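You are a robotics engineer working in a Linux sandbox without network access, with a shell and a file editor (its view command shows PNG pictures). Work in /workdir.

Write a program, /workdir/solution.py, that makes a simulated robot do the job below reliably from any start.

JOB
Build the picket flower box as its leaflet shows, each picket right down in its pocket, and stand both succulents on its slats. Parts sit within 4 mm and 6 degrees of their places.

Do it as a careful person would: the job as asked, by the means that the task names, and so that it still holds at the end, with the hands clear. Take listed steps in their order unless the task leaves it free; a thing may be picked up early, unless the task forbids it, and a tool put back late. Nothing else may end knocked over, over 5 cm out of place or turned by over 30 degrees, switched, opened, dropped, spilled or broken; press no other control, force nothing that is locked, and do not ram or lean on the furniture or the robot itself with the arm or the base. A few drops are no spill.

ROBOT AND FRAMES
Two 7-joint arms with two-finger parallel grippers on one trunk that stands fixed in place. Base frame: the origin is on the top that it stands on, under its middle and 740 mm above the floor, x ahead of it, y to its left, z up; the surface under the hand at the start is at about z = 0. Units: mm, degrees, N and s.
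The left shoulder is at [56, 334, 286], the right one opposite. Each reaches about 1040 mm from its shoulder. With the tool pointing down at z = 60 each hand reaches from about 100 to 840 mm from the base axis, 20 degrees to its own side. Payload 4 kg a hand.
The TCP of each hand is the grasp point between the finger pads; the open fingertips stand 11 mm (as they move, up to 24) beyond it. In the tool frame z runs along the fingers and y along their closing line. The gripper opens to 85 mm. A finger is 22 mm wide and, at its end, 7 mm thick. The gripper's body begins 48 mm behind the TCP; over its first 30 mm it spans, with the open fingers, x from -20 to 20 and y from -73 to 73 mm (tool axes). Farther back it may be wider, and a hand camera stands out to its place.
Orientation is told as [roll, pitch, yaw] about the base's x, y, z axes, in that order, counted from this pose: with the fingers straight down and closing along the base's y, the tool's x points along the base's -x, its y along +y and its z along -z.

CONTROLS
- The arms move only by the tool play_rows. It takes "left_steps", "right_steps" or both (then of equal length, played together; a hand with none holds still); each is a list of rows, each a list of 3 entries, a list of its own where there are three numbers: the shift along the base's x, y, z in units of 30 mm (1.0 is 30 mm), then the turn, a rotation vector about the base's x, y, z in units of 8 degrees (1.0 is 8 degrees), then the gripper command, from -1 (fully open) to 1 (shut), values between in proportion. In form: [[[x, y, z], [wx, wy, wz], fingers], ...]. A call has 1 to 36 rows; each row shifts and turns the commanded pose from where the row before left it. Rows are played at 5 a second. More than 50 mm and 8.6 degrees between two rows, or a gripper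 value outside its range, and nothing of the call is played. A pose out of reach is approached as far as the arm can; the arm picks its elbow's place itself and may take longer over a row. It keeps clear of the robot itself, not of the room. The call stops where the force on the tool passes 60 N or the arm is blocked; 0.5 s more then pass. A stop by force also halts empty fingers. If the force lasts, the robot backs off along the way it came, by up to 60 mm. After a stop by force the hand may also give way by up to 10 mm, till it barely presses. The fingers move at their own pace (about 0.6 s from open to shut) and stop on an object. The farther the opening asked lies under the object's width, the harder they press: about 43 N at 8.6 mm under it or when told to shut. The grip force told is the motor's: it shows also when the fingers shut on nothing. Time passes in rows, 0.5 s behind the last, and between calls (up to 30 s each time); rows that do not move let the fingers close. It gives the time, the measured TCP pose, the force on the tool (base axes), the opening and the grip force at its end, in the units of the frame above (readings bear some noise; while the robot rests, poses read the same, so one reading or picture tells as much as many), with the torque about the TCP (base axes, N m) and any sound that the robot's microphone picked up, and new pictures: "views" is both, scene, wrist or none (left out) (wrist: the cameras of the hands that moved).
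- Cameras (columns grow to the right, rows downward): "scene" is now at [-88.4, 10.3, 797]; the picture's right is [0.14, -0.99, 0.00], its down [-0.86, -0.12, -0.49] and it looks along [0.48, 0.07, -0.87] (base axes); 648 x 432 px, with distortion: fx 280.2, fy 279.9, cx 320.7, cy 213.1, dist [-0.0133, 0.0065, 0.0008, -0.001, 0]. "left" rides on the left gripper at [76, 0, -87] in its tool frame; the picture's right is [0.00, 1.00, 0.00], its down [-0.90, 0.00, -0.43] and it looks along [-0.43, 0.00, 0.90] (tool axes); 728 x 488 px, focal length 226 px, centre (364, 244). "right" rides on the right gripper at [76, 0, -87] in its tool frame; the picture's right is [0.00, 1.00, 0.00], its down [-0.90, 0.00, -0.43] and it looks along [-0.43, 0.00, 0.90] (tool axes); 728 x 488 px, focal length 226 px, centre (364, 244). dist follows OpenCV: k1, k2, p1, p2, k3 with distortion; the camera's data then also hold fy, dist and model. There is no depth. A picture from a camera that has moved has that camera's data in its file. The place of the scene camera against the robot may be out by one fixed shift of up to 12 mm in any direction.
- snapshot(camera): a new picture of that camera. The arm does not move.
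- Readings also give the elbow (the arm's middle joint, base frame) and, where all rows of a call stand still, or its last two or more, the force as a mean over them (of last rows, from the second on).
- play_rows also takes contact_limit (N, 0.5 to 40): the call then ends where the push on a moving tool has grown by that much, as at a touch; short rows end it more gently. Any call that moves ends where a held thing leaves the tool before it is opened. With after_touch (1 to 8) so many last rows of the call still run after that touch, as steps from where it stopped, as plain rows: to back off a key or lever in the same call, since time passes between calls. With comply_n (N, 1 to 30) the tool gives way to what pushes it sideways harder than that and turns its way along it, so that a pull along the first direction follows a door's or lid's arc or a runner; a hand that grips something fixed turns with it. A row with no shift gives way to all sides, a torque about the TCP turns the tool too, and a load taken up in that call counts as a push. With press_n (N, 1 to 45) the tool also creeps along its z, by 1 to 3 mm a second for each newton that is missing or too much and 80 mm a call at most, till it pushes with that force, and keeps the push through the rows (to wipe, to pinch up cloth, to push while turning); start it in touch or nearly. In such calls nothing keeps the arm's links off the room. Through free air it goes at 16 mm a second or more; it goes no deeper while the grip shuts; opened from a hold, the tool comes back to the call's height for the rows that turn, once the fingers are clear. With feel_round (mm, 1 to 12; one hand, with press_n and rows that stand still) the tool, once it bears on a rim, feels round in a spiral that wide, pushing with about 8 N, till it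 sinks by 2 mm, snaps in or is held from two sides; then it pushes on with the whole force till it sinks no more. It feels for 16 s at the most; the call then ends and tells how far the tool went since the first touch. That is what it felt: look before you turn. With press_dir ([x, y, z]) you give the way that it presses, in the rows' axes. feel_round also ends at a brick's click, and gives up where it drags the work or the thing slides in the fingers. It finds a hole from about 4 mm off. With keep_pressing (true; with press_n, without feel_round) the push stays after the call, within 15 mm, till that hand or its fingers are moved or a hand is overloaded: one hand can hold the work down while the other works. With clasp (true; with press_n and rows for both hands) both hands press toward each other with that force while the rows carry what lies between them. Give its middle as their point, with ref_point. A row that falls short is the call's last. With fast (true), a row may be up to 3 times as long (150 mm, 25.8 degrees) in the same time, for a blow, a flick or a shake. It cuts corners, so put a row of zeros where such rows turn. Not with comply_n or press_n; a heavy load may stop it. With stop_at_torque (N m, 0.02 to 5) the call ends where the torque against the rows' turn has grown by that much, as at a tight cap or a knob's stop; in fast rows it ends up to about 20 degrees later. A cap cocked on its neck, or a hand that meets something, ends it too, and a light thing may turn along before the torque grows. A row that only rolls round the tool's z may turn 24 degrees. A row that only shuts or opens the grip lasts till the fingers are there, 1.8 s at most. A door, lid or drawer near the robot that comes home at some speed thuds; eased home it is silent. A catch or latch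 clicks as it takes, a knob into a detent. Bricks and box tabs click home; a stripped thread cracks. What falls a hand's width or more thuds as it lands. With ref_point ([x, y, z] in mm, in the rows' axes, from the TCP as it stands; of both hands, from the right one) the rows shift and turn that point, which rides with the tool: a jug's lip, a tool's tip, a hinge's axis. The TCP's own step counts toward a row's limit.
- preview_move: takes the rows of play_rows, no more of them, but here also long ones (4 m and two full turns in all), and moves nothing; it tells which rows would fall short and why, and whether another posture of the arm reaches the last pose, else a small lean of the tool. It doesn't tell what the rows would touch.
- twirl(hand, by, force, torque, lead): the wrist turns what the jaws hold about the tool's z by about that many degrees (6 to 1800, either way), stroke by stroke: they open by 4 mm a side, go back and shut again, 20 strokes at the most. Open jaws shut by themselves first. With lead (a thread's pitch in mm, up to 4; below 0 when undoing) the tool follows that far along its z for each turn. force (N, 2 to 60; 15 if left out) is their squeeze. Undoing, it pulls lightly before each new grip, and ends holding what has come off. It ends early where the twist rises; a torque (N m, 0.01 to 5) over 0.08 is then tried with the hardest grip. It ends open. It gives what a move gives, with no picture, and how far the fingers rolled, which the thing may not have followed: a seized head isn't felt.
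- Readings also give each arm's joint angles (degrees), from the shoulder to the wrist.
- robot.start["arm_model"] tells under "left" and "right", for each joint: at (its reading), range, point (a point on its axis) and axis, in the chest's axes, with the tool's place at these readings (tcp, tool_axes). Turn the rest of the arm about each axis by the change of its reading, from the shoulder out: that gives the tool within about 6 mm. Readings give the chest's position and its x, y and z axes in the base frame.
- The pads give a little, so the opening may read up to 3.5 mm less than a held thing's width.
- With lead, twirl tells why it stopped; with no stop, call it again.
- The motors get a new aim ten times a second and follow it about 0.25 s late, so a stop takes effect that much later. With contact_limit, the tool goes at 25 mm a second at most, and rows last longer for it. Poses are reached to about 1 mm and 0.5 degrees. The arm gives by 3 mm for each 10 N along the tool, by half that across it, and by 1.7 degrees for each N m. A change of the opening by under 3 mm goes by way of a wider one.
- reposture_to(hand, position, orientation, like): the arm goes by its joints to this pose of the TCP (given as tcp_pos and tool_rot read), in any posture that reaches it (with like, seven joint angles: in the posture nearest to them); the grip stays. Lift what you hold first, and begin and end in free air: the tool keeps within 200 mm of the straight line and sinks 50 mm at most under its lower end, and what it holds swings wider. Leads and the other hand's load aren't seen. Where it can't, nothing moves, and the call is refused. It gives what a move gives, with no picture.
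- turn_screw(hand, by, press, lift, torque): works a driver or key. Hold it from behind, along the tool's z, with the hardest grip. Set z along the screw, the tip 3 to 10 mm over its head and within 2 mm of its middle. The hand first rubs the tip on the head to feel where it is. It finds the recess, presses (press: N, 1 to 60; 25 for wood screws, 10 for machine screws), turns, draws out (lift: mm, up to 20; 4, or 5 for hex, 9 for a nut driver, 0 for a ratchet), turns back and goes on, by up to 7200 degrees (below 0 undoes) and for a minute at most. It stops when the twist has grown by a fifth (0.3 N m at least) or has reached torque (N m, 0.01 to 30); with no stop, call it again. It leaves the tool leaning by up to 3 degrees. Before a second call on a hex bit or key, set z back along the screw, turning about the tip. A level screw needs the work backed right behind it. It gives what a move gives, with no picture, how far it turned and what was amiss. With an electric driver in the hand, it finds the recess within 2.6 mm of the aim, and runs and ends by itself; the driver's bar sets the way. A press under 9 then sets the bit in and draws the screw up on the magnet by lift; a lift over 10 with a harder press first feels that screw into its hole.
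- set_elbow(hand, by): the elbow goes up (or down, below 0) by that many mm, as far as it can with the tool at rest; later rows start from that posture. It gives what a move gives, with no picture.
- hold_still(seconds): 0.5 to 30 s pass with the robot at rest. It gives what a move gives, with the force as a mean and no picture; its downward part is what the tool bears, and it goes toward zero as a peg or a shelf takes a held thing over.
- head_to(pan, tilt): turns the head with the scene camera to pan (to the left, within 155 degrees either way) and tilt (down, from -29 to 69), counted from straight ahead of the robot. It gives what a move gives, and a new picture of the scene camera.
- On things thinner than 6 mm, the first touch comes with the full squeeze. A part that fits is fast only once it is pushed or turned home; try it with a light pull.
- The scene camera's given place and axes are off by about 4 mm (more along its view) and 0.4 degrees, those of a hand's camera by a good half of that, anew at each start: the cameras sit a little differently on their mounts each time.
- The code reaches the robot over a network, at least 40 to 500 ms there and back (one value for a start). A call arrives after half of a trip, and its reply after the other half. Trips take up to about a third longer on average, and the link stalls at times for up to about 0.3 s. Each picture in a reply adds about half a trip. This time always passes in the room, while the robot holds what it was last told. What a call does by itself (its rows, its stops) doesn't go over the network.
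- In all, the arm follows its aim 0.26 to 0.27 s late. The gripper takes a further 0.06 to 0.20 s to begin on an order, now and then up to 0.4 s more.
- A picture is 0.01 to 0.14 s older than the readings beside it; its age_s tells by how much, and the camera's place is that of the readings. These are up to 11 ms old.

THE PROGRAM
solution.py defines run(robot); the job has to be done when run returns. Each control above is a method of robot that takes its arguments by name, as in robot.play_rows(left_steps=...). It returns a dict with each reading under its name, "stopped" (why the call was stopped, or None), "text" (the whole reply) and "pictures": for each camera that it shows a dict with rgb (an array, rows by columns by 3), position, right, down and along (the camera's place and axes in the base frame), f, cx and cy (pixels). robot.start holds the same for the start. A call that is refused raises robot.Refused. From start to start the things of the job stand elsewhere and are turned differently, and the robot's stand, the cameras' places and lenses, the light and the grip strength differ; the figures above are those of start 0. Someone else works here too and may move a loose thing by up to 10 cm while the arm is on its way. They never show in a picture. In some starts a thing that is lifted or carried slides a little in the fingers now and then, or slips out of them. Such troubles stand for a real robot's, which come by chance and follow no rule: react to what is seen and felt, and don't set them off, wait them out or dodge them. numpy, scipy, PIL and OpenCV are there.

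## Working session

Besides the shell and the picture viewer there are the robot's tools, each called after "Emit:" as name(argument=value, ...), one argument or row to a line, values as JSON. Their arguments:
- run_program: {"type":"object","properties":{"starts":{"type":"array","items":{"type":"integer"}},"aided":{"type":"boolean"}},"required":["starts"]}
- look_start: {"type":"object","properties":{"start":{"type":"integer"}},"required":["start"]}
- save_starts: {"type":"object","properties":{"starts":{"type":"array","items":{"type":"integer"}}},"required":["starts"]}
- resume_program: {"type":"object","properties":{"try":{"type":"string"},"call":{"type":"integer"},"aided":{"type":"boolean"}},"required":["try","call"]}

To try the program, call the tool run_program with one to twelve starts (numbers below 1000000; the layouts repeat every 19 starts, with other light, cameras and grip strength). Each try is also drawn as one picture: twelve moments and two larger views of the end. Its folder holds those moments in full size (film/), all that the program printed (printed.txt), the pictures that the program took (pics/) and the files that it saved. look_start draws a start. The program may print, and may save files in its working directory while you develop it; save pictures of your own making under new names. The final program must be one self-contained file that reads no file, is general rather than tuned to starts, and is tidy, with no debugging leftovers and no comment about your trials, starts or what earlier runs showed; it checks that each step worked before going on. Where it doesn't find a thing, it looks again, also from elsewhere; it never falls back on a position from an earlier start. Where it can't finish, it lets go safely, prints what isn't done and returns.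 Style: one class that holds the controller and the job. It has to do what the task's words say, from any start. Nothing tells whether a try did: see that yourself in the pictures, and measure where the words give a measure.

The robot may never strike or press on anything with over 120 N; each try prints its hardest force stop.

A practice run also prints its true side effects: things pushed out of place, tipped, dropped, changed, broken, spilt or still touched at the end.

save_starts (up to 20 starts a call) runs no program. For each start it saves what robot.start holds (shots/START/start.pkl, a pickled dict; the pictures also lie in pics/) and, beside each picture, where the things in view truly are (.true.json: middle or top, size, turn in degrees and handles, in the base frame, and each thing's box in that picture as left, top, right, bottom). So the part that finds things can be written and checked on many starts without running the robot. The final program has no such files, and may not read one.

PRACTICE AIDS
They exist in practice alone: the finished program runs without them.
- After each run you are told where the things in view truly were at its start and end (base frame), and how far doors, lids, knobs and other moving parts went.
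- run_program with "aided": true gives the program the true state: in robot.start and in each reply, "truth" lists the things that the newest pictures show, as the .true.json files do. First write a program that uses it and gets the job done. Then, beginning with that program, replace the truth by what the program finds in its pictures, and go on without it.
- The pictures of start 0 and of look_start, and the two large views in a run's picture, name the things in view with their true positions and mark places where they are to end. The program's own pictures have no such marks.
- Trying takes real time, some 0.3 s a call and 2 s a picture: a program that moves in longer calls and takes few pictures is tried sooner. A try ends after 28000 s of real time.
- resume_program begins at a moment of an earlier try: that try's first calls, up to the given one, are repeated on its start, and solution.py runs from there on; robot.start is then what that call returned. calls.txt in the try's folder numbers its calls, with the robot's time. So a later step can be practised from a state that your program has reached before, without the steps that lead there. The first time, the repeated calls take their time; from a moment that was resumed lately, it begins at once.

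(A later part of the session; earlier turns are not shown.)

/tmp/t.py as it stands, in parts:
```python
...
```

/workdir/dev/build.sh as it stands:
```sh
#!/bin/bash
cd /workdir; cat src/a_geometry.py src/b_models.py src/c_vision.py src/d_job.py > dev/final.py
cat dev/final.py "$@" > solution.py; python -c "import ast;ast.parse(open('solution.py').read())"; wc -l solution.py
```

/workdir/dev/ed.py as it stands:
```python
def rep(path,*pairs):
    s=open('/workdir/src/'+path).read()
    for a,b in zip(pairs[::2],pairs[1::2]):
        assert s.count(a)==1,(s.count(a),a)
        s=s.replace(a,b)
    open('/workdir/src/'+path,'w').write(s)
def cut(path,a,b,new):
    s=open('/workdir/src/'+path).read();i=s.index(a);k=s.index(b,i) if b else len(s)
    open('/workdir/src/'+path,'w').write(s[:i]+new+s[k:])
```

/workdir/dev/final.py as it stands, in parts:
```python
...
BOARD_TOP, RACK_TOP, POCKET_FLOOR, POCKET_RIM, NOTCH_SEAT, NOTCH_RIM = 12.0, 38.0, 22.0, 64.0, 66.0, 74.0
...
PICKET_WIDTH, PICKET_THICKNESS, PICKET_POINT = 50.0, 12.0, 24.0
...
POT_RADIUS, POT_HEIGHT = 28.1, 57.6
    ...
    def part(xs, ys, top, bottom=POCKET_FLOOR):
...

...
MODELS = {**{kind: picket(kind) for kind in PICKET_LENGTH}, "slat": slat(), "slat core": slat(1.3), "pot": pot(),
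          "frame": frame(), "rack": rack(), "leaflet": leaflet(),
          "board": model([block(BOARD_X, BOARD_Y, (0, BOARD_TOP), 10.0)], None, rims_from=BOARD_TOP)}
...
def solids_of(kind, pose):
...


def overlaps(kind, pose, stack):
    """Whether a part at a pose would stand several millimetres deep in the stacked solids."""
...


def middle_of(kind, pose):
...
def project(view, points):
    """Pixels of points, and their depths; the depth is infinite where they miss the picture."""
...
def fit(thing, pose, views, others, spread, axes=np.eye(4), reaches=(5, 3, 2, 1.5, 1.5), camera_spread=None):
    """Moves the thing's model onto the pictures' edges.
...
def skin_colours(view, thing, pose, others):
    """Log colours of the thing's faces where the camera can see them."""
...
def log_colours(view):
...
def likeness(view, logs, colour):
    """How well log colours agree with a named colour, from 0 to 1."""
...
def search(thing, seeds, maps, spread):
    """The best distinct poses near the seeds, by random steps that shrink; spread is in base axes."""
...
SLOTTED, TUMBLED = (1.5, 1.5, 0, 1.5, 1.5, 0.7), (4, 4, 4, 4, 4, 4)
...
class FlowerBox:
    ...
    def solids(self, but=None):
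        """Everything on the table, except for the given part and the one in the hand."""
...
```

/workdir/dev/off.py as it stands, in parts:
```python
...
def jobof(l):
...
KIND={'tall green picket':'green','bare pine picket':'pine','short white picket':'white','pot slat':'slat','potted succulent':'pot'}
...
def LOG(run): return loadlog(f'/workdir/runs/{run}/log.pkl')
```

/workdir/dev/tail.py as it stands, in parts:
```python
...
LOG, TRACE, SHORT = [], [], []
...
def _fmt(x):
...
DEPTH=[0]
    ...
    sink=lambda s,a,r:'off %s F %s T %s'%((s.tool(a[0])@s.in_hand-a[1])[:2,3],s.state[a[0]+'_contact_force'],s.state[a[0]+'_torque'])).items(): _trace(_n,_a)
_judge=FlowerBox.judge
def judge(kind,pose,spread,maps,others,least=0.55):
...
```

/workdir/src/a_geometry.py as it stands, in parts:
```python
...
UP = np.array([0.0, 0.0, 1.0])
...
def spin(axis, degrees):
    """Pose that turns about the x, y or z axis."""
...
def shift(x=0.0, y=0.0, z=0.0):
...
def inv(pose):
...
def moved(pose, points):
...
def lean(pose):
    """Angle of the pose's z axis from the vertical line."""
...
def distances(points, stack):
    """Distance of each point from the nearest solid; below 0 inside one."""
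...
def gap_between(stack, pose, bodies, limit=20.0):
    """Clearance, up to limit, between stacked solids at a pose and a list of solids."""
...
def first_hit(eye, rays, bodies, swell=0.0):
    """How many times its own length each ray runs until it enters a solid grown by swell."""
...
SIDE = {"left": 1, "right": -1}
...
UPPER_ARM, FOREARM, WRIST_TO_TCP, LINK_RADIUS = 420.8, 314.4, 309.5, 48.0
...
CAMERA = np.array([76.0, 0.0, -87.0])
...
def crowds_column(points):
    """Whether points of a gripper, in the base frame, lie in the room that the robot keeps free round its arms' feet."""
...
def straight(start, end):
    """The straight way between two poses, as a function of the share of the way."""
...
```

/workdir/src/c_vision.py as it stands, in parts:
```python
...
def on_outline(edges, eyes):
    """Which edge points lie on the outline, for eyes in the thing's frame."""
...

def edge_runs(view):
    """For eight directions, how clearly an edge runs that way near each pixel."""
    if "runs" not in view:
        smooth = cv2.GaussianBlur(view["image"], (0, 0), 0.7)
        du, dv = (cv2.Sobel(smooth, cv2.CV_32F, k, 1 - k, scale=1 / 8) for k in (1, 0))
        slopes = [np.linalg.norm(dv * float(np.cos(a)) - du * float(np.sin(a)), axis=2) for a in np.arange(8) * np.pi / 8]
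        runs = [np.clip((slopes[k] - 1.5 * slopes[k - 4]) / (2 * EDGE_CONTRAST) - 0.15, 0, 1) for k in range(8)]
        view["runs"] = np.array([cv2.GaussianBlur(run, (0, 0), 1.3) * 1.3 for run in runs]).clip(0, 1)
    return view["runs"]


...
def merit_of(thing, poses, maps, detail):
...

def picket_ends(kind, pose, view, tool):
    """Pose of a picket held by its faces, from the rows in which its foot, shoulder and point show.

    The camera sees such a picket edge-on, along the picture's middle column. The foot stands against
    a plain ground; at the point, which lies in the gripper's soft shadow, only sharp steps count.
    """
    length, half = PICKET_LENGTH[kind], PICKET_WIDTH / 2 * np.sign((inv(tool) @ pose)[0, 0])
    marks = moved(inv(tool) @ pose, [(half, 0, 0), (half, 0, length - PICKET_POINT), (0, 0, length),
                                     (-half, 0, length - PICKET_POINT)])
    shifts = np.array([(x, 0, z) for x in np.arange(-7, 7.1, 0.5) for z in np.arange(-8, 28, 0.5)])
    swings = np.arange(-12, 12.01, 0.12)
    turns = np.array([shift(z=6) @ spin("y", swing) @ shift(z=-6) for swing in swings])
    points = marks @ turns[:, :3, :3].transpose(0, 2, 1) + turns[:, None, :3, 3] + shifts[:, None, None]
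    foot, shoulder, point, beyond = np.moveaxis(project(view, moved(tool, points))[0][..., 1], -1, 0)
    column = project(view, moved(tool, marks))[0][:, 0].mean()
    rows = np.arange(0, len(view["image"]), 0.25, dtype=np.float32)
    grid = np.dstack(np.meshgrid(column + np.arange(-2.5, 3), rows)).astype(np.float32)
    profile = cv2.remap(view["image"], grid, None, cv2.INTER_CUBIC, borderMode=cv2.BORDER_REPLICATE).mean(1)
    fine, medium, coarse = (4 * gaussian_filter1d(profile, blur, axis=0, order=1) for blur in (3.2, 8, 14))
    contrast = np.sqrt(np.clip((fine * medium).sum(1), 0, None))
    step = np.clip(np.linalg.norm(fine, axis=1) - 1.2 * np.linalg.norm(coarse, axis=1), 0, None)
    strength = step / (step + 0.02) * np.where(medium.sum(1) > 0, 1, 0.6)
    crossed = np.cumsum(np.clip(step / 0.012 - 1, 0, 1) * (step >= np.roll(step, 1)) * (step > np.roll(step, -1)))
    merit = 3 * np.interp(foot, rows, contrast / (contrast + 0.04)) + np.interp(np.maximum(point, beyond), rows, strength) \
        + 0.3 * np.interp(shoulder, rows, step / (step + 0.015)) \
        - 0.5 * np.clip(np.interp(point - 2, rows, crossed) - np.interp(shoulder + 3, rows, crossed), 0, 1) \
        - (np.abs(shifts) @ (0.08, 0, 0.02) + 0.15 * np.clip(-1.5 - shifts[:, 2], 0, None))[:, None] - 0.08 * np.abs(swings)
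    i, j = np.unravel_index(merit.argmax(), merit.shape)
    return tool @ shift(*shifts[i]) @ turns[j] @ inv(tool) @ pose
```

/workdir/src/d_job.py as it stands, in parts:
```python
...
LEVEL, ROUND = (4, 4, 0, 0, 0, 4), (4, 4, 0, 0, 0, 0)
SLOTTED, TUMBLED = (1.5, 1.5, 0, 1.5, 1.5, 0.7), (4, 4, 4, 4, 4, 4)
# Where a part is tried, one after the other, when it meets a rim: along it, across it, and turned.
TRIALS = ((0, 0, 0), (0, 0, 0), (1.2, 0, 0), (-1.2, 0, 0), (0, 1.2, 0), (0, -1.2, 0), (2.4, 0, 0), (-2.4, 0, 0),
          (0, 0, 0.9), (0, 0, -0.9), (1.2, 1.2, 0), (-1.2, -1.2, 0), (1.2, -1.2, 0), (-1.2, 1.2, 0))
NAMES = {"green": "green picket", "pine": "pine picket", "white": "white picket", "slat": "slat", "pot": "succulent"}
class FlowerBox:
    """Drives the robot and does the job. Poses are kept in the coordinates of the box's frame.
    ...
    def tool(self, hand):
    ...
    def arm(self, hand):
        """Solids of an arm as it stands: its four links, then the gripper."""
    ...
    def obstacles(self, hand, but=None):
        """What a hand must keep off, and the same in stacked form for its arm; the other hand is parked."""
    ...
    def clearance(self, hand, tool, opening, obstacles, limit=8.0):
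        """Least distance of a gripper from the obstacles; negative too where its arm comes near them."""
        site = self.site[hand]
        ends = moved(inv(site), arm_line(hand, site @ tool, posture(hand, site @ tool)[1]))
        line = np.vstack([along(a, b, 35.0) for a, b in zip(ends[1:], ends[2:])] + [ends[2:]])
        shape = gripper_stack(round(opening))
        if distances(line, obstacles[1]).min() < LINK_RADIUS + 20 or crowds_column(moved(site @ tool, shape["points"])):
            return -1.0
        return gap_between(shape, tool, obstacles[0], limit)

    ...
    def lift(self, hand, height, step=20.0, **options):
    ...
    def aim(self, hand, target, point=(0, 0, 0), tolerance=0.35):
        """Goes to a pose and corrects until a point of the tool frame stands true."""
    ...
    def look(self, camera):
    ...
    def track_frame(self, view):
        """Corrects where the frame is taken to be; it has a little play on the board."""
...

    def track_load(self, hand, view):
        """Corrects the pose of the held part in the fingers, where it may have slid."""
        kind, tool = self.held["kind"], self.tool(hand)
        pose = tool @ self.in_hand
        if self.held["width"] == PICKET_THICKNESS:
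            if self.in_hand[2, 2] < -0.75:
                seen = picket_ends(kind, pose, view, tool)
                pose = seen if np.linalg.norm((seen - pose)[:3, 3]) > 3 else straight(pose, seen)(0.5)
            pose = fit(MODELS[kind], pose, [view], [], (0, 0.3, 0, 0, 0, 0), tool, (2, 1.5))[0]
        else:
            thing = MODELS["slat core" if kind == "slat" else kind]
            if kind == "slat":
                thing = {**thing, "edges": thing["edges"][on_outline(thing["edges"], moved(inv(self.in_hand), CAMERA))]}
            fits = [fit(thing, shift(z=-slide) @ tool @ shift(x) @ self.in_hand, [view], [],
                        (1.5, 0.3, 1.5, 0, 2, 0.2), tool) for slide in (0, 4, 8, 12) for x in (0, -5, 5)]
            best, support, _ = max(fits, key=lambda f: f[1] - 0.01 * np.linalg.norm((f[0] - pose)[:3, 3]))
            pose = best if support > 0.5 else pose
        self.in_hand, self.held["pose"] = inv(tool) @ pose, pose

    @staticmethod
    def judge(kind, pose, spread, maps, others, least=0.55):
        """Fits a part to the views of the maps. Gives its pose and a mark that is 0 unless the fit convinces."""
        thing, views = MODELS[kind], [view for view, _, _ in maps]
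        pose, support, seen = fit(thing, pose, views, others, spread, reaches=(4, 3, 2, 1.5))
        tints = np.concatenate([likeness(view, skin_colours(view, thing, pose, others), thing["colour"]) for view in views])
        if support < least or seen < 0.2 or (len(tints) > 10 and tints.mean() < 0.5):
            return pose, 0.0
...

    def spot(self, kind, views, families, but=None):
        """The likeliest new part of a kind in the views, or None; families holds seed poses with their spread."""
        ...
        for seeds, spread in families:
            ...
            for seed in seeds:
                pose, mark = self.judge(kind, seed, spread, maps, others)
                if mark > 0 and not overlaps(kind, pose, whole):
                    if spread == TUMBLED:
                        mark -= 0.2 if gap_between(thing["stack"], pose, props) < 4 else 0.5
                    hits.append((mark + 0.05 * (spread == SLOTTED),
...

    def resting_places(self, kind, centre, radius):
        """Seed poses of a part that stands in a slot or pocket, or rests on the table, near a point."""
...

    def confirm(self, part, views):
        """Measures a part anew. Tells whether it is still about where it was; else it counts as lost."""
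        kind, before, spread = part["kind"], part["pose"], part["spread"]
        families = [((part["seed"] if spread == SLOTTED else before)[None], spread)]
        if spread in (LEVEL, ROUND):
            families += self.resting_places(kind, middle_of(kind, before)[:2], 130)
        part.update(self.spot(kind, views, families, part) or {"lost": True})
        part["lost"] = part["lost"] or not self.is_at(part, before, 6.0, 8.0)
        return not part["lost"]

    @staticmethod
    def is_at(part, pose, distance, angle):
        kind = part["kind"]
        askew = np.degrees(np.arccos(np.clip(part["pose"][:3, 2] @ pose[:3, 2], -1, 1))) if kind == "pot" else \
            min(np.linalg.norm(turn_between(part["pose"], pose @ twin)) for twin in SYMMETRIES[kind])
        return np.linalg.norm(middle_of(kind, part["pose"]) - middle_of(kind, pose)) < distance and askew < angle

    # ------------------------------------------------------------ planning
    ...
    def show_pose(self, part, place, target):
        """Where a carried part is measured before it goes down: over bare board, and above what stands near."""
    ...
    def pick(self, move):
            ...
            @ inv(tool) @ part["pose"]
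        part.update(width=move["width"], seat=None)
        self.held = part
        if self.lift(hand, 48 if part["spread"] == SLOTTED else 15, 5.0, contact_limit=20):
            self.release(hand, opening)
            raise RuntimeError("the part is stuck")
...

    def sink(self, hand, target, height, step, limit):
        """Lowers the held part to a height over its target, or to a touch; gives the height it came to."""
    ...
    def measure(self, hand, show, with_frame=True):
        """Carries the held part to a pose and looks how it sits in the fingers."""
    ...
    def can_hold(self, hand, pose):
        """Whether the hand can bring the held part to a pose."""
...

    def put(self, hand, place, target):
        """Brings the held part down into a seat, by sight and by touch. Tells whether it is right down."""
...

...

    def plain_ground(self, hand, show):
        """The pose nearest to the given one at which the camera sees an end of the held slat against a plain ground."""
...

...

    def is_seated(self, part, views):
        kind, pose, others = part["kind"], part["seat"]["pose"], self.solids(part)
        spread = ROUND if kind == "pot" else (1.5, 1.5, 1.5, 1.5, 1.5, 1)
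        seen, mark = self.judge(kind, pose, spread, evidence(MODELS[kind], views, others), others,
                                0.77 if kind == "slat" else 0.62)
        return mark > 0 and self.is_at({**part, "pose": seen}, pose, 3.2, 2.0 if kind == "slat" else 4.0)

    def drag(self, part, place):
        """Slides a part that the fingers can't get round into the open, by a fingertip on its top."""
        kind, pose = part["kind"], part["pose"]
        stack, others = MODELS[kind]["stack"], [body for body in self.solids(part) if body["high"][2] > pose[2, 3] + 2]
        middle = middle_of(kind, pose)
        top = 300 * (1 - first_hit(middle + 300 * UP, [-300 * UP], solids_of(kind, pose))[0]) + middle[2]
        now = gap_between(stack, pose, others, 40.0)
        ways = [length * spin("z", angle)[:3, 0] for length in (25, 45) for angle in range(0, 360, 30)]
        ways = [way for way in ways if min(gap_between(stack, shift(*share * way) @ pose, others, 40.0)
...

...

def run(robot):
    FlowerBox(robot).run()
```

```bash
cd /workdir; cat > /tmp/e2.py <<'EOF'
exec(open('/workdir/dev/ed.py').read())
rep('d_job.py','''        if distances(line, obstacles[1]).min() < LINK_RADIUS + 20 or crowds_column(moved(site @ tool, shape["points"])):
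''','''        play = np.where(np.linalg.norm(line - tool[:3, 3], axis=1) < WRIST_TO_TCP + 1, 6, 20)
        if (distances(line, obstacles[1]) < LINK_RADIUS + play).any() \\
                or crowds_column(moved(site @ tool, shape["points"])):
''')
EOF
python /tmp/e2.py; python /tmp/t.py | tail -4
cat > /tmp/t2.py <<'EOF'
exec(open('/workdir/dev/off.py').read())
import glob
# all held-pot views: multi-start fits, with ring tint
ims=[]
for run in sorted(glob.glob('runs/00[789]_*')):
    L=LOG(run[5:])
    for i,l in enumerate(L):
        if not l['job']['held'] or l['job']['held']['kind']!='pot' or l['cam']=='scene' or not l['truth']: continue
        j=jobof(l);hand=l['cam'];view=j.look(hand);tool=j.tool(hand);site=j.site[hand];thing=MODELS['pot'];pose=tool@j.in_hand
        c=[t for t in l['truth'] if KIND.get(t['name'])=='pot'];m=middle_of('pot',site@pose);t=min(c,key=lambda t:np.linalg.norm(t['centre']-m));R=(site@tool)[:3,:3]
        fits=[fit(thing, shift(z=-slide) @ tool @ shift(x) @ j.in_hand, [view], [], (1.5, 0.3, 1.5, 0, 2, 0.2), tool) for slide in (0, 4, 8, 12) for x in (0, -5, 5)]
        out=[]
        for p,s,_ in fits:
            a=np.arange(48)*np.pi/24
            def ring(r,z):
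                pts=moved(p,np.c_[r*np.cos(a),r*np.sin(a),0*a+z]);eye=view['pose'][:3,3];ok=first_hit(eye,pts-eye,view['screens'],1.0)>1
                ok&=first_hit(eye,pts-eye,solids_of('pot',p)[:2],-0.5)>1 if r>27 else True
                u,v=np.round(project(view,pts)[0][ok]).astype(int).T
                return likeness(view,log_colours(view)[v,u],'clay').mean() if ok.sum()>3 else 0
            e=(middle_of('pot',site@p)-t['centre'])@R
            out.append((round(s-0.01*np.linalg.norm((p-pose)[:3,3]),2),round(s,2),round(ring(26.5,57.6),2),round(ring(30.5,57.6),2),tuple(e.round(0))))
        seen=set();o2=[]
        for o in sorted(out,reverse=True):
            if o[4] not in seen: seen.add(o[4]);o2.append(o)
        print(run[5:],i,'tilt %.0f'%np.degrees(np.arctan2(j.in_hand[0,2],-j.in_hand[2,2])),' | '.join('%.2f %.2f %.2f e%d,%d'%(o[1],o[2],o[3],o[4][0],o[4][2]) for o in o2[:3]))
EOF
python /tmp/t2.py
```

```text
    right cost 200 grip [-7.8  0.   7.5  0.  60.  -0. ] lean 41 open 62 to [  -1.  -345.    30.6  -89.2   36.9  108.9] 4s
    left cost 115 grip [ -0.    0.   52.6   0.  120.    0. ] lean 19 open 74 to [  -0.  -40.   80.    0.   -0. -165.] 0s
009_start14 [ 192.8 -244.6   18.6  -97.5   26.9  119.1] axis [-0.8  0.5  0.2]
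    None 3s
007_start3 62 tilt -0 0.74 0.46 0.54 e0,4 | 0.64 0.53 0.35 e1,-1 | 0.60 0.46 0.54 e-3,8
008_start0 79 tilt -0 0.69 0.61 0.35 e1,3 | 0.67 0.67 0.30 e2,0 | 0.51 0.64 0.60 e-2,7
008_start0 82 tilt -30 0.66 0.39 0.48 e2,-2 | 0.55 0.39 0.48 e0,0 | 0.48 0.58 0.61 e0,4
008_start1 59 tilt -0 0.90 0.64 0.35 e1,-1 | 0.66 0.30 0.42 e-2,0 | 0.67 0.50 0.18 e7,-1
008_start1 62 tilt 15 0.81 0.79 0.10 e0,0 | 0.74 0.57 0.34 e-2,4 | 0.71 0.65 0.35 e-3,7
008_start1 66 tilt -15 0.88 0.58 0.35 e0,-1 | 0.77 0.24 0.35 e0,-5 | 0.75 0.44 0.31 e2,-5
008_start2 89 tilt -0 0.71 0.52 0.35 e1,-1 | 0.68 0.52 0.52 e-1,3 | 0.63 0.48 0.60 e-3,8
008_start3 49 tilt -0 0.68 0.50 0.51 e0,3 | 0.69 0.46 0.51 e-4,11 | 0.62 0.51 0.58 e-2,7
008_start3 52 tilt 15 0.82 0.62 0.01 e1,0 | 0.77 0.56 0.24 e-2,7 | 0.73 0.57 0.15 e-1,5
009_start12 64 tilt 0 0.86 0.59 0.31 e2,0 | 0.75 0.44 0.27 e3,-3 | 0.70 0.51 0.46 e1,4
009_start14 48 tilt -0 0.78 0.56 0.29 e2,0 | 0.59 0.47 0.39 e2,4 | 0.58 0.49 0.53 e-2,8
009_start14 51 tilt -105 0.67 0.77 0.00 e-1,1 | 0.49 0.69 0.00 e-4,0 | 0.41 0.77 0.50 e-2,7
009_start14 54 tilt 0 0.79 0.53 0.34 e1,2 | 0.68 0.45 0.57 e0,5 | 0.65 0.49 0.51 e-3,10
009_start16 59 tilt 30 0.88 0.23 0.87 e-8,11 | 0.88 0.18 0.87 e-10,12 | 0.75 0.42 0.50 e-5,4
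009_start16 60 tilt 29 0.92 0.31 0.87 e-9,11 | 0.77 0.07 0.80 e-11,16 | 0.69 0.00 0.80 e-13,18
009_start16 61 tilt 29 0.88 0.35 0.91 e-10,12 | 0.85 0.32 0.90 e-11,12 | 0.81 0.00 0.80 e-13,18
009_start16 62 tilt 28 0.96 0.36 0.88 e-10,11 | 0.92 0.00 0.76 e-13,17 | 0.77 0.03 0.80 e-12,15
009_start16 63 tilt 28 0.96 0.19 0.80 e-9,11 | 0.81 0.03 0.73 e-11,16 | 0.81 0.00 0.74 e-13,17
009_start16 64 tilt 28 0.96 0.38 0.78 e-10,11 | 0.85 0.01 0.76 e-13,17 | 0.69 0.02 0.68 e-11,14
009_start16 65 tilt 28 1.00 0.27 0.69 e-10,11 | 0.88 0.00 0.80 e-13,17 | 0.81 0.01 0.82 e-12,15
009_start16 69 tilt 0 0.73 0.60 0.41 e0,3 | 0.70 0.64 0.30 e1,0 | 0.73 0.55 0.54 e-3,8
009_start17 51 tilt 0 0.83 0.60 0.31 e2,0 | 0.69 0.52 0.32 e1,3 | 0.64 0.58 0.28 e1,7
009_start17 54 tilt -0 0.80 0.66 0.38 e-1,0 | 0.82 0.54 0.48 e-2,3 | 0.78 0.61 0.57 e-4,7
009_start2 50 tilt -0 0.83 0.53 0.30 e1,-1 | 0.58 0.40 0.28 e2,-5 | 0.56 0.46 0.34 e1,3
009_start2 53 tilt -15 0.77 0.58 0.38 e2,-1 | 0.65 0.55 0.51 e1,3 | 0.49 0.52 0.26 e5,11
009_start5 48 tilt -0 0.62 0.57 0.30 e1,0 | 0.60 0.57 0.32 e0,2 | 0.53 0.58 0.35 e0,8
009_start5 51 tilt -15 0.74 0.43 0.39 e1,-1 | 0.64 0.51 0.44 e-1,3 | 0.46 0.55 0.42 e2,4
009_start7 48 tilt -15 0.72 0.50 0.41 e1,-1 | 0.68 0.54 0.34 e6,-1 | 0.67 0.58 0.43 e0,3
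009_start7 81 tilt 30 0.88 0.42 0.60 e-9,8 | 0.77 0.79 0.00 e-1,2 | 0.79 0.71 0.28 e-3,6
009_start7 82 tilt 31 0.83 0.45 0.62 e-9,8 | 0.85 0.21 0.90 e-11,12 | 0.79 0.61 0.43 e-4,8
```

```bash
cd /workdir; cat > /tmp/t2.py <<'EOF'
exec(open('/workdir/dev/off.py').read())
import glob,re
good=[]
for run in sorted(glob.glob('runs/00[89]_*')):
    L=LOG(run[5:])
    for line in open(run+'/trace.txt'):
        m=re.search(r'confirm\(<(\w+) \[([^\]]*)\].*\[view(\d+)\]\) -> (\w+)',line)
        if not m: continue
        l=L[int(m.group(3))];j=jobof(l);xyz=np.array(m.group(2).split(),float)[:3];kind=m.group(1)
        p=min([p for p in j.parts if p['kind']==kind],key=lambda p:np.linalg.norm(p['pose'][:3,3]-xyz))
        v=j.look(l['cam']);others=j.solids(p);thing=MODELS[kind];sp=p['spread']
        pose,sup,seen=fit(thing,p['seed'] if sp==SLOTTED else p['pose'],[v],others,sp,reaches=(4,3,2,1.5))
        t=likeness(v,skin_colours(v,thing,pose,others),thing['colour']);site=j.site[l['cam']]
        c=[x for x in l['truth'] or [] if KIND.get(x['name'])==kind];e=min([np.linalg.norm(x['centre']-middle_of(kind,site@pose)) for x in c] or [-1])
        if m.group(4)=='True' and sup>.8 and e<3.5 and len(t) and t.mean()>.5: good.append(sup)
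        else: print(run[5:],m.group(3),kind,m.group(4),'sup %.2f seen %.2f tint %.2f (%d) err %.1f lean %.0f'%(sup,seen,t.mean() if len(t) else -1,len(t),e,lean(pose)))
print(len(good),np.percentile(good,[5,25,50]).round(2).tolist())
EOF
python /tmp/t2.py 2>&1 | cut -c1-100
```

```text
008_start0 81 pot True sup 0.79 seen 0.62 tint 0.89 (296) err 3.1 lean 0
008_start1 17 slat False sup 0.06 seen 1.00 tint 0.00 (104) err 67.5 lean 0
008_start1 61 pot True sup 0.47 seen 0.43 tint -1.00 (0) err 3.1 lean 0
008_start2 13 slat False sup 0.79 seen 1.00 tint 0.80 (104) err 7.6 lean 0
008_start2 16 slat False sup 0.78 seen 1.00 tint 0.81 (104) err 7.7 lean 0
008_start2 20 slat False sup 0.53 seen 1.00 tint 0.99 (104) err 16.6 lean 6
008_start2 26 slat False sup 0.44 seen 0.84 tint 0.53 (104) err 16.9 lean 7
008_start2 55 pine False sup 0.93 seen 0.92 tint 0.50 (188) err 1.1 lean 0
008_start2 58 pine False sup 0.89 seen 0.92 tint 0.30 (128) err 1.1 lean 0
008_start2 61 pine False sup 0.97 seen 0.92 tint 0.37 (128) err 1.4 lean 1
008_start2 64 pine False sup 0.95 seen 0.92 tint 0.47 (128) err 1.5 lean 1
008_start2 67 pine False sup 0.85 seen 0.93 tint 0.46 (188) err 1.6 lean 0
008_start2 88 pot True sup 0.41 seen 0.59 tint 1.00 (40) err 2.8 lean 0
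008_start2 95 pot True sup 0.52 seen 0.86 tint 0.77 (416) err 16.0 lean 79
008_start2 96 pot False sup 0.49 seen 0.86 tint 0.74 (416) err 17.6 lean 79
008_start2 99 pot True sup 0.48 seen 0.86 tint 0.75 (416) err 16.0 lean 79
008_start2 100 pot True sup 0.51 seen 0.87 tint 0.76 (416) err 15.9 lean 79
008_start2 101 pot True sup 0.52 seen 0.92 tint 0.76 (416) err 16.1 lean 79
008_start2 102 pot False sup 0.49 seen 0.94 tint 0.76 (416) err 16.2 lean 79
008_start2 105 pot True sup 0.56 seen 0.87 tint 0.74 (416) err 16.0 lean 79
008_start2 106 pot True sup 0.59 seen 0.87 tint 0.78 (416) err 15.7 lean 79
008_start2 107 pot False sup 0.55 seen 0.87 tint 0.77 (416) err 15.8 lean 79
008_start2 110 pot True sup 0.56 seen 0.87 tint 0.72 (416) err 16.0 lean 79
008_start2 111 pot True sup 0.62 seen 0.87 tint 0.78 (416) err 15.7 lean 79
008_start3 51 pot True sup 0.97 seen 0.43 tint -1.00 (0) err 1.6 lean 0
009_start12 45 white False sup 0.87 seen 0.90 tint 0.43 (178) err 1.0 lean 0
009_start12 48 white False sup 0.89 seen 0.91 tint 0.44 (180) err 0.7 lean 0
009_start12 51 white False sup 0.90 seen 0.90 tint 0.47 (178) err 0.7 lean 0
009_start12 54 white False sup 0.91 seen 0.91 tint 0.48 (188) err 0.5 lean 0
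009_start14 50 pot True sup 0.62 seen 0.90 tint 1.00 (464) err 0.9 lean 79
009_start14 52 pot True sup 0.67 seen 0.90 tint 0.90 (464) err 1.6 lean 79
009_start14 53 pot True sup 0.62 seen 0.56 tint 0.66 (352) err 2.6 lean 79
009_start16 46 pot False sup 0.84 seen 0.54 tint -1.00 (0) err 2.2 lean 79
009_start16 49 pot False sup 0.89 seen 0.54 tint -1.00 (0) err 2.4 lean 79
009_start16 52 pot False sup 0.84 seen 0.54 tint -1.00 (0) err 1.9 lean 79
009_start16 55 pot False sup 0.84 seen 0.54 tint -1.00 (0) err 2.0 lean 79
009_start16 58 pot True sup 0.89 seen 0.54 tint -1.00 (0) err 2.4 lean 79
009_start16 71 pot True sup 0.62 seen 0.90 tint 1.00 (440) err 0.8 lean 79
009_start18 81 white True sup 0.91 seen 0.88 tint 0.81 (176) err 5.7 lean 1
009_start2 19 green True sup 0.80 seen 0.91 tint 1.00 (128) err 0.5 lean 1
009_start7 50 pot False sup 0.97 seen 0.54 tint -1.00 (0) err 2.1 lean 79
009_start7 53 pot False sup 0.89 seen 0.54 tint -1.00 (0) err 2.4 lean 79
009_start7 56 pot False sup 1.00 seen 0.54 tint -1.00 (0) err 2.5 lean 79
009_start7 59 pot False sup 0.88 seen 0.43 tint -1.00 (0) err 2.3 lean 79
009_start7 62 pot False sup 0.74 seen 0.44 tint -1.00 (0) err 2.3 lean 79
009_start7 65 pot False sup 0.84 seen 0.54 tint -1.00 (0) err 2.0 lean 79
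009_start7 68 pot False sup 0.92 seen 0.54 tint -1.00 (0) err 2.2 lean 79
009_start7 71 pot False sup 0.75 seen 0.43 tint -1.00 (0) err 2.1 lean 79
009_start7 74 pot False sup 0.95 seen 0.54 tint -1.00 (0) err 2.4 lean 79
009_start7 77 pot False sup 0.85 seen 0.43 tint -1.00 (0) err 2.3 lean 79
009_start7 80 pot True sup 1.00 seen 0.41 tint -1.00 (0) err 2.4 lean 79
162 [0.85, 0.9, 0.94]
```

```bash
cd /workdir; cat > /tmp/e2.py <<'EOF'
exec(open('/workdir/dev/ed.py').read())
rep('c_vision.py','''def edge_runs(view):''','''def match(kind, pose, spread, views, others):
    """Fits a part to views. Gives its pose, the share of its edges that match, and how well its colour does."""
    thing = MODELS[kind]
    pose, support, seen = fit(thing, pose, views, others, spread, reaches=(4, 3, 2, 1.5))
    tints = np.concatenate([likeness(view, skin_colours(view, thing, pose, others), thing["colour"]) for view in views])
    return pose, support * (seen > 0.2), tints.mean() if len(tints) > 10 else 1.0


def rim_contrast(view, pose):
    """How much more like clay the picture is on the rim of a pot at a pose than just outside it."""
    eye, angles, means = view["pose"][:3, 3], np.arange(48) * np.pi / 24, []
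    for radius in (POT_RADIUS - 1.6, POT_RADIUS + 2.4):
        points = moved(pose, np.c_[radius * np.cos(angles), radius * np.sin(angles), np.full(48, POT_HEIGHT)])
        pixels, depth = project(view, points)
        seen = np.isfinite(depth) & (first_hit(eye, points - eye, view["screens"], 1.0) > 1) \\
            & (first_hit(eye, points - eye, solids_of("pot", pose)[:2], -0.5) > 1)
        u, v = np.round(pixels[seen]).astype(int).T
        means.append(likeness(view, log_colours(view)[v, u], "clay").mean() if seen.sum() > 3 else 0.0)
    return means[0] - means[1]


def edge_runs(view):''',
'def picket_ends(kind, pose, view, tool):','def picket_ends(kind, pose, view, tool, stiffness):',
'''    a plain ground; at the point, which lies in the gripper's soft shadow, only sharp steps count.
''','''    a plain ground; at the point, which lies in the gripper's soft shadow, only sharp steps count.
    stiffness is the cost of each millimetre by which it is taken to have slid along the fingers.
''','(0.08, 0, 0.02)','(0.08, 0, stiffness)')
cut('d_job.py','    def track_load(','    def spot(','''    def track_load(self, hand, view):
        """Corrects the pose of the held part in the fingers, where it may have slid. A felt height counts for more."""
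        kind, tool = self.held["kind"], self.tool(hand)
        pose = tool @ self.in_hand
        if self.held["width"] == PICKET_THICKNESS:
            if self.in_hand[2, 2] < -0.75:
                seen = picket_ends(kind, pose, view, tool, 0.12 if self.held["felt"] else 0.02)
                pose = seen if np.linalg.norm((seen - pose)[:3, 3]) > 3 else straight(pose, seen)(0.5)
            pose = fit(MODELS[kind], pose, [view], [], (0, 0.3, 0, 0, 0, 0), tool, (2, 1.5))[0]
        else:
            thing = MODELS["slat core" if kind == "slat" else kind]
            if kind == "slat":
                thing = {**thing, "edges": thing["edges"][on_outline(thing["edges"], moved(inv(self.in_hand), CAMERA))]}
            fits = []
            for slide, x in itertools.product((0, 4, 8, 12), (0, -5, 5)):
                seen, support, _ = fit(thing, shift(z=-slide) @ tool @ shift(x) @ self.in_hand, [view], [],
                                       (1.5, 0.3, 1.5, 0, 2, 0.2), tool)
                step = (seen - pose)[:3, 3]
                cost = 0.01 * np.linalg.norm(step) + 0.04 * abs(step[2]) * self.held["felt"]
                if support > 0.5:
                    fits.append((support - cost + (0.6 * rim_contrast(view, seen) if kind == "pot" else 0), seen))
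            pose = max(fits, key=lambda result: result[0], default=(0, pose))[1]
        self.in_hand, self.held["pose"] = inv(tool) @ pose, pose

''')
rep('d_job.py','''                pose, mark = self.judge(kind, seed, spread, maps, others)
                if mark > 0 and not overlaps(kind, pose, whole):
                    if spread == TUMBLED:
''','''                pose, support, tint = match(kind, seed, spread, views, others)
                merit = support > 0.55 and tint > 0.5 and merit_of(thing, pose[None], maps, 400)[0]
                if merit > 0 and not overlaps(kind, pose, whole):
                    mark = merit + support
                    if spread == TUMBLED:
''')
cut('d_job.py','    def confirm(','    @staticmethod\n    def is_at','''    def confirm(self, part, views):
        """Measures a part anew. Tells whether it is still about where it was; else it counts as lost."""
        kind, before, spread = part["kind"], part["pose"], part["spread"]
        start = part["seed"] if spread == SLOTTED else before
        families = [(start[None], spread)]
        if spread in (LEVEL, ROUND):
            families += self.resting_places(kind, middle_of(kind, before)[:2], 130)
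        found = self.spot(kind, views, families, part)
        if not found or not self.is_at(found, before, 6.0, 8.0):
            pose, support, tint = match(kind, start, spread, views, self.solids(part))
            if support > (0.72 if kind == "pot" else 0.82) and tint > 0.25:
                found = {"pose": pose, "lost": False}
        part.update(found or {"lost": True})
        part["lost"] = part["lost"] or not self.is_at(part, before, 6.0, 8.0)
        return not part["lost"]

''')
cut('d_job.py','    def is_seated(','    def drag(','''    def is_seated(self, part, views):
        """Whether the views fit a part in its seat, and better than one that stands a little beside or above it."""
        kind, pose, others = part["kind"], part["seat"]["pose"], self.solids(part)
        if kind == "pot":
            spread, rivals = ROUND, [spin("z", angle)[:3, 0] * 4 for angle in range(0, 360, 90)]
        else:
            spread, rivals = (1.5, 1.5, 1.5, 1.5, 1.5, 1), [6 * UP, 12 * UP] * (kind != "slat")
        fits = [match(kind, shift(*offset) @ pose, spread, views, others) for offset in [0 * UP, *rivals]]
        marks = [support + 0.03 * self.is_at({"kind": kind, "pose": seen}, pose, 3.0, 4.0) for seen, support, _ in fits]
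        seen, support, tint = fits[np.argmax(marks)]
        return support > (0.77 if kind == "slat" else 0.62) and tint > 0.25 \\
            and self.is_at({"kind": kind, "pose": seen}, pose, 3.0, 2.0 if kind == "slat" else 4.0)

''')
rep('d_job.py','part.update(width=move["width"], seat=None)','part.update(width=move["width"], seat=None, felt=False)')
EOF
python /tmp/e2.py
cat > /tmp/t2.py <<'EOF'
exec(open('/workdir/dev/off.py').read())
import glob,re
good=[]
for run in sorted(glob.glob('runs/00[89]_*'))[int(sys.argv[1])::2]:
    L=LOG(run[5:])
    for line in open(run+'/trace.txt'):
        m=re.search(r'is_seated\(<(\w+) \[([^\]]*)\].*\[view(\d+)\]\) -> (\w+)',line)
        if not m: continue
        l=L[int(m.group(3))];j=jobof(l);xyz=np.array(m.group(2).split(),float)[:3];kind=m.group(1)
        p=min([p for p in j.parts if p['kind']==kind],key=lambda p:np.linalg.norm(p['pose'][:3,3]-xyz))
        if not p['seat']: continue
        v=j.look(l['cam']);j.track_frame(v);rec=[];_m=match
        def match(*a):
            r=_m(*a);rec.append(r);return r
        ok=j.is_seated(p,[v]);match=_m
        fr=[x for x in l['truth'] or [] if 'frame' in x['name']]
        c=[x for x in l['truth'] or [] if KIND.get(x['name'])==kind]
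        if not fr or not c: continue
        want=middle_of(kind,p['seat']['pose'])+np.r_[fr[0]['centre'][:2],0]
        e=min([x['centre']-want for x in c],key=np.linalg.norm)
        if ok and np.linalg.norm(e)<3 and max(r[1] for r in rec)>.72: good.append(max(r[1] for r in rec))
        else: print(run[5:],m.group(3),kind,m.group(4),ok,'true',e.round(),' '.join('%.2f%s'%(r[1],(middle_of(kind,r[0])-middle_of(kind,p['seat']['pose'])).round()) for r in rec[:3]),'tint %.2f'%rec[0][2],flush=True)
print(len(good),np.percentile(good,[5,25,50]).round(2).tolist())
EOF
python /tmp/t2.py 0 >/tmp/o1 2>&1 & python /tmp/t2.py 1 > /tmp/o2 2>&1; wait; cat /tmp/o1 /tmp/o2 | sed -e 's/  */ /g' -e 's/\.\([] ]\)/\1/g' | cut -c1-130
```

```text
008_start2 40 slat False False true [ 1 -13 -17] 0.56[-0 2 1] tint 0.45
008_start2 41 slat False False true [ 1 -13 -17] 0.65[1 3 1] tint 0.62
008_start2 42 slat True False true [ 1 -13 -17] 0.60[ 2 0 -0] tint 0.86
008_start2 90 pot False False true [-27 0 -26] 0.42[1 2 0] 0.42[5 1 0] 0.45[-2 3 0] tint 1.00
008_start2 91 pot False False true [-27 0 -26] 0.44[-1 -0 0] 0.50[4 2 0] 0.53[-1 2 0] tint 1.00
008_start2 92 pot False False true [-27 0 -26] 0.44[ 1 -2 0] 0.42[4 0 0] 0.55[-1 4 0] tint 1.00
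103 [0.79, 0.86, 0.91]
008_start3 41 white True False true [-1 1 0] 0.83[-1 0 0] 0.88[-1 -1 5] 0.60[-0 1 12] tint 0.93
008_start3 54 white True False true [-1 1 0] 0.86[-0 0 -0] 0.91[-1 -1 5] 0.70[ 0 1 12] tint 0.84
009_start2 55 pine True False true [0 1 0] 0.80[-0 -0 1] 0.84[-1 1 5] 0.44[-1 0 12] tint 1.00
009_start7 83 pot False False true [4 0 0] 0.53[ 0 -0 0] 0.97[4 0 0] 0.66[1 3 0] tint 1.00
009_start7 84 pot True False true [4 0 0] 0.64[ 0 -0 0] 0.98[4 1 0] 0.53[-1 4 0] tint 1.00
009_start7 85 pot False False true [4 0 0] 0.50[-0 0 0] 0.95[5 0 0] 0.55[1 3 0] tint 1.00
009_start7 86 pot True False true [4 0 0] 0.63[0 0 0] 0.96[4 1 0] 0.50[-0 3 0] tint 1.00
163 [0.83, 0.88, 0.92]
```

```bash
cd /workdir; cat > /tmp/e2.py <<'EOF'
exec(open('/workdir/dev/ed.py').read())
rep('d_job.py','support + 0.03 * self.is_at','support + 0.1 * self.is_at',
'''        if self.lift(hand, 48 if part["spread"] == SLOTTED else 15, 5.0, contact_limit=20):
''','''        in_frame = (np.abs(part["pose"][:2, 3]) < (85, 114)).all()
        if self.lift(hand, 48 if part["spread"] == SLOTTED else 15, 5.0, contact_limit=5 if in_frame else 20):
''')
cut('d_job.py','    def put(','    def plain_ground(','''    def note_touch(self, hand, surplus):
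        """Takes in that the held part touched down while it was thought to be that much higher."""
        tool = self.tool(hand)
        self.in_hand = inv(tool) @ shift(z=-surplus) @ tool @ self.in_hand
        self.held["felt"] = True

    def put(self, hand, place, target):
        """Brings the held part down into a seat, by sight and by touch. Tells whether it is to be let go there."""
        as_taken = self.in_hand
        step = self.set_down if not place["depth"] else self.lay_in if place["kind"] == "slat" else self.slot_in
        for attempt, (x, y, yaw) in enumerate(TRIALS if place["depth"] else TRIALS[:3]):
            show = self.show_pose(self.held, place, target)
            self.measure(hand, self.plain_ground(hand, show) if step == self.lay_in else show,
                         attempt or step != self.slot_in)
            if step == self.slot_in and attempt % 5 == 2:
                self.in_hand = as_taken @ shift(0, *(inv(as_taken) @ self.in_hand)[1:3, 3])
            if not self.can_hold(hand, target):
                return False
            if step(hand, place, target @ shift(x, y) @ spin("z", yaw), attempt):
                return True
        return False

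    def set_down(self, hand, place, target, attempt):
        """Lowers the held part on to a level surface; a touch at the wrong height shows that it sits otherwise."""
        self.aim(hand, shift(z=12) @ target @ inv(self.in_hand), self.in_hand[:3, 3], 0.7)
        height = self.sink(hand, target, -12, 1.2, 4)
        self.note_touch(hand, height)
        return abs(height) < 3 + 2.5 * attempt

    def slot_in(self, hand, place, target, attempt):
        """Lowers the held picket into a slot or pocket, keeping off the pocket's high inner wall at first."""
        depth, point = place["depth"], self.in_hand[:3, 3]
        away = np.sign(place["aside"]) * (depth == POCKET_RIM - POCKET_FLOOR)
        tool = shift(*-away * (0.7 if attempt else 0.2)) @ target @ inv(self.in_hand)
        for start, end, offset, tolerance, step in (((self.tool(hand) - tool)[2, 3], depth + 13, 1.5, 1.0, 5.0),
                                                    (depth + 13, depth + 5, 1.7, 0.7, 3.0),
                                                    (depth + 4, depth - 12, 0.0, 0.35, 1.2)):
            self.aim(hand, shift(*offset * away + start * UP) @ tool, point, tolerance)
            height = self.sink(hand, target, end, step, 5)
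            if self.state["stopped"] and height > depth - 10:
                self.note_touch(hand, height - depth)
                return False
        self.sink(hand, target, 6, 5.0, 12)
        height = self.sink(hand, target, -14, 1.2, 4)
        for _ in range(3):
            if height > 6:
                height = self.sink(hand, target, -14, 1.2, 12)
        return height < 12 or self.lift(hand, depth + 10 - height, 3.0, contact_limit=4)

''')
rep('d_job.py','''TRIALS = ((0, 0, 0), (0, 0, 0), (1.2, 0, 0), (-1.2, 0, 0), (0, 1.2, 0), (0, -1.2, 0), (2.4, 0, 0), (-2.4, 0, 0),
          (0, 0, 0.9), (0, 0, -0.9), (1.2, 1.2, 0), (-1.2, -1.2, 0), (1.2, -1.2, 0), (-1.2, 1.2, 0))''',
'''TRIALS = ((0, 0, 0), (0, 0, 0), (0, 0, 0), (1.2, 0, 0), (-1.2, 0, 0), (0, 1.2, 0), (0, -1.2, 0), (0, 0, 0.9),
          (2.4, 0, 0), (-2.4, 0, 0), (0, 0, -0.9), (1.2, 1.2, 0), (-1.2, -1.2, 0), (1.2, -1.2, 0), (-1.2, 1.2, 0))''',
'''        now = gap_between(stack, pose, others, 40.0)
''','''        others += [self.arm(hand)[0] for hand in SIDE]
        now = gap_between(stack, pose, others, 40.0)
''')
s=open('/workdir/dev/tail.py').read()
a=s.index('_judge=FlowerBox.judge');b=s.index('def run(robot)')
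s=s[:a]+'''_match=match
def match(kind,pose,spread,views,others):
    r=_match(kind,pose,spread,views,others)
    if r[1]>0.55: TRACE.append('  '*DEPTH[0]+'judge(%s %s) %s %.2f %.2f'%(kind,[v.get('n') for v in views],_fmt(r[0]),r[1],r[2]))
    return r
'''+s[b:]
open('/workdir/dev/tail.py','w').write(s)
EOF
python /tmp/e2.py; dev/build.sh dev/tail.py; grep -n "judge" src/*.py; grep -c "" runs/009_start12/trace.txt; grep -h "sink(" runs/00[89]*/trace.txt | sed -e 's/  */ /g' -e 's/sink(\([a-z]*\), \[[^]]*\],/sink(/' | awk '$3=="47.00," {if ($7>48.2) print}' | cut -c1-100 | head
```

```text
1716 solution.py
685
 399 sink( 47.00, 3.00, 4) -> 48.25 off [-2.5 0.3] F [0.0, 0.4, -0.1] T [-0.03, 0.0, 0.01]
 669 sink( 47.00, 3.00, 4) -> 48.50 off [-0. -2.2] F [-0.2, 0.3, -0.7] T [0.0, 0.01, 0.0]
 259 sink( 47.00, 3.00, 4) -> 48.90 off [1.6 0. ] F [-0.4, 0.3, -0.2] T [0.05, -0.01, 0.03]
 715 sink( 47.00, 3.00, 4) -> 54.71 off [-0.1 0.7] F [-0.1, -1.2, -0.2] T [-0.05, 0.0, -0.01]
 721 sink( 47.00, 3.00, 4) -> 49.00 off [ 2.1 -2.4] F [0.2, -0.9, 0.5] T [-0.01, -0.07, 0.02]
```

```bash
cd /workdir; cat > /tmp/e2.py <<'EOF'
exec(open('/workdir/dev/ed.py').read())
rep('d_job.py','(depth + 4, depth - 12, 0.0, 0.35, 1.2)','(depth + 4, depth - 14, 0.0, 0.35, 1.2)',
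'''            if self.state["stopped"] and height > depth - 10:
                self.note_touch(hand, height - depth)
''','''            if self.state["stopped"] and height > depth - 12:
                if height < depth + 7 or attempt % 2:
                    self.note_touch(hand, height - depth)
''','''        self.in_hand, self.held["pose"] = inv(tool) @ pose, pose
''','''        self.in_hand = inv(tool) @ pose
        self.held.update(pose=pose, felt=False)
''','''A felt height counts for more."""''','''A height just felt counts for more."""''')
EOF
python /tmp/e2.py; dev/build.sh dev/tail.py
```

```text
1718 solution.py
```

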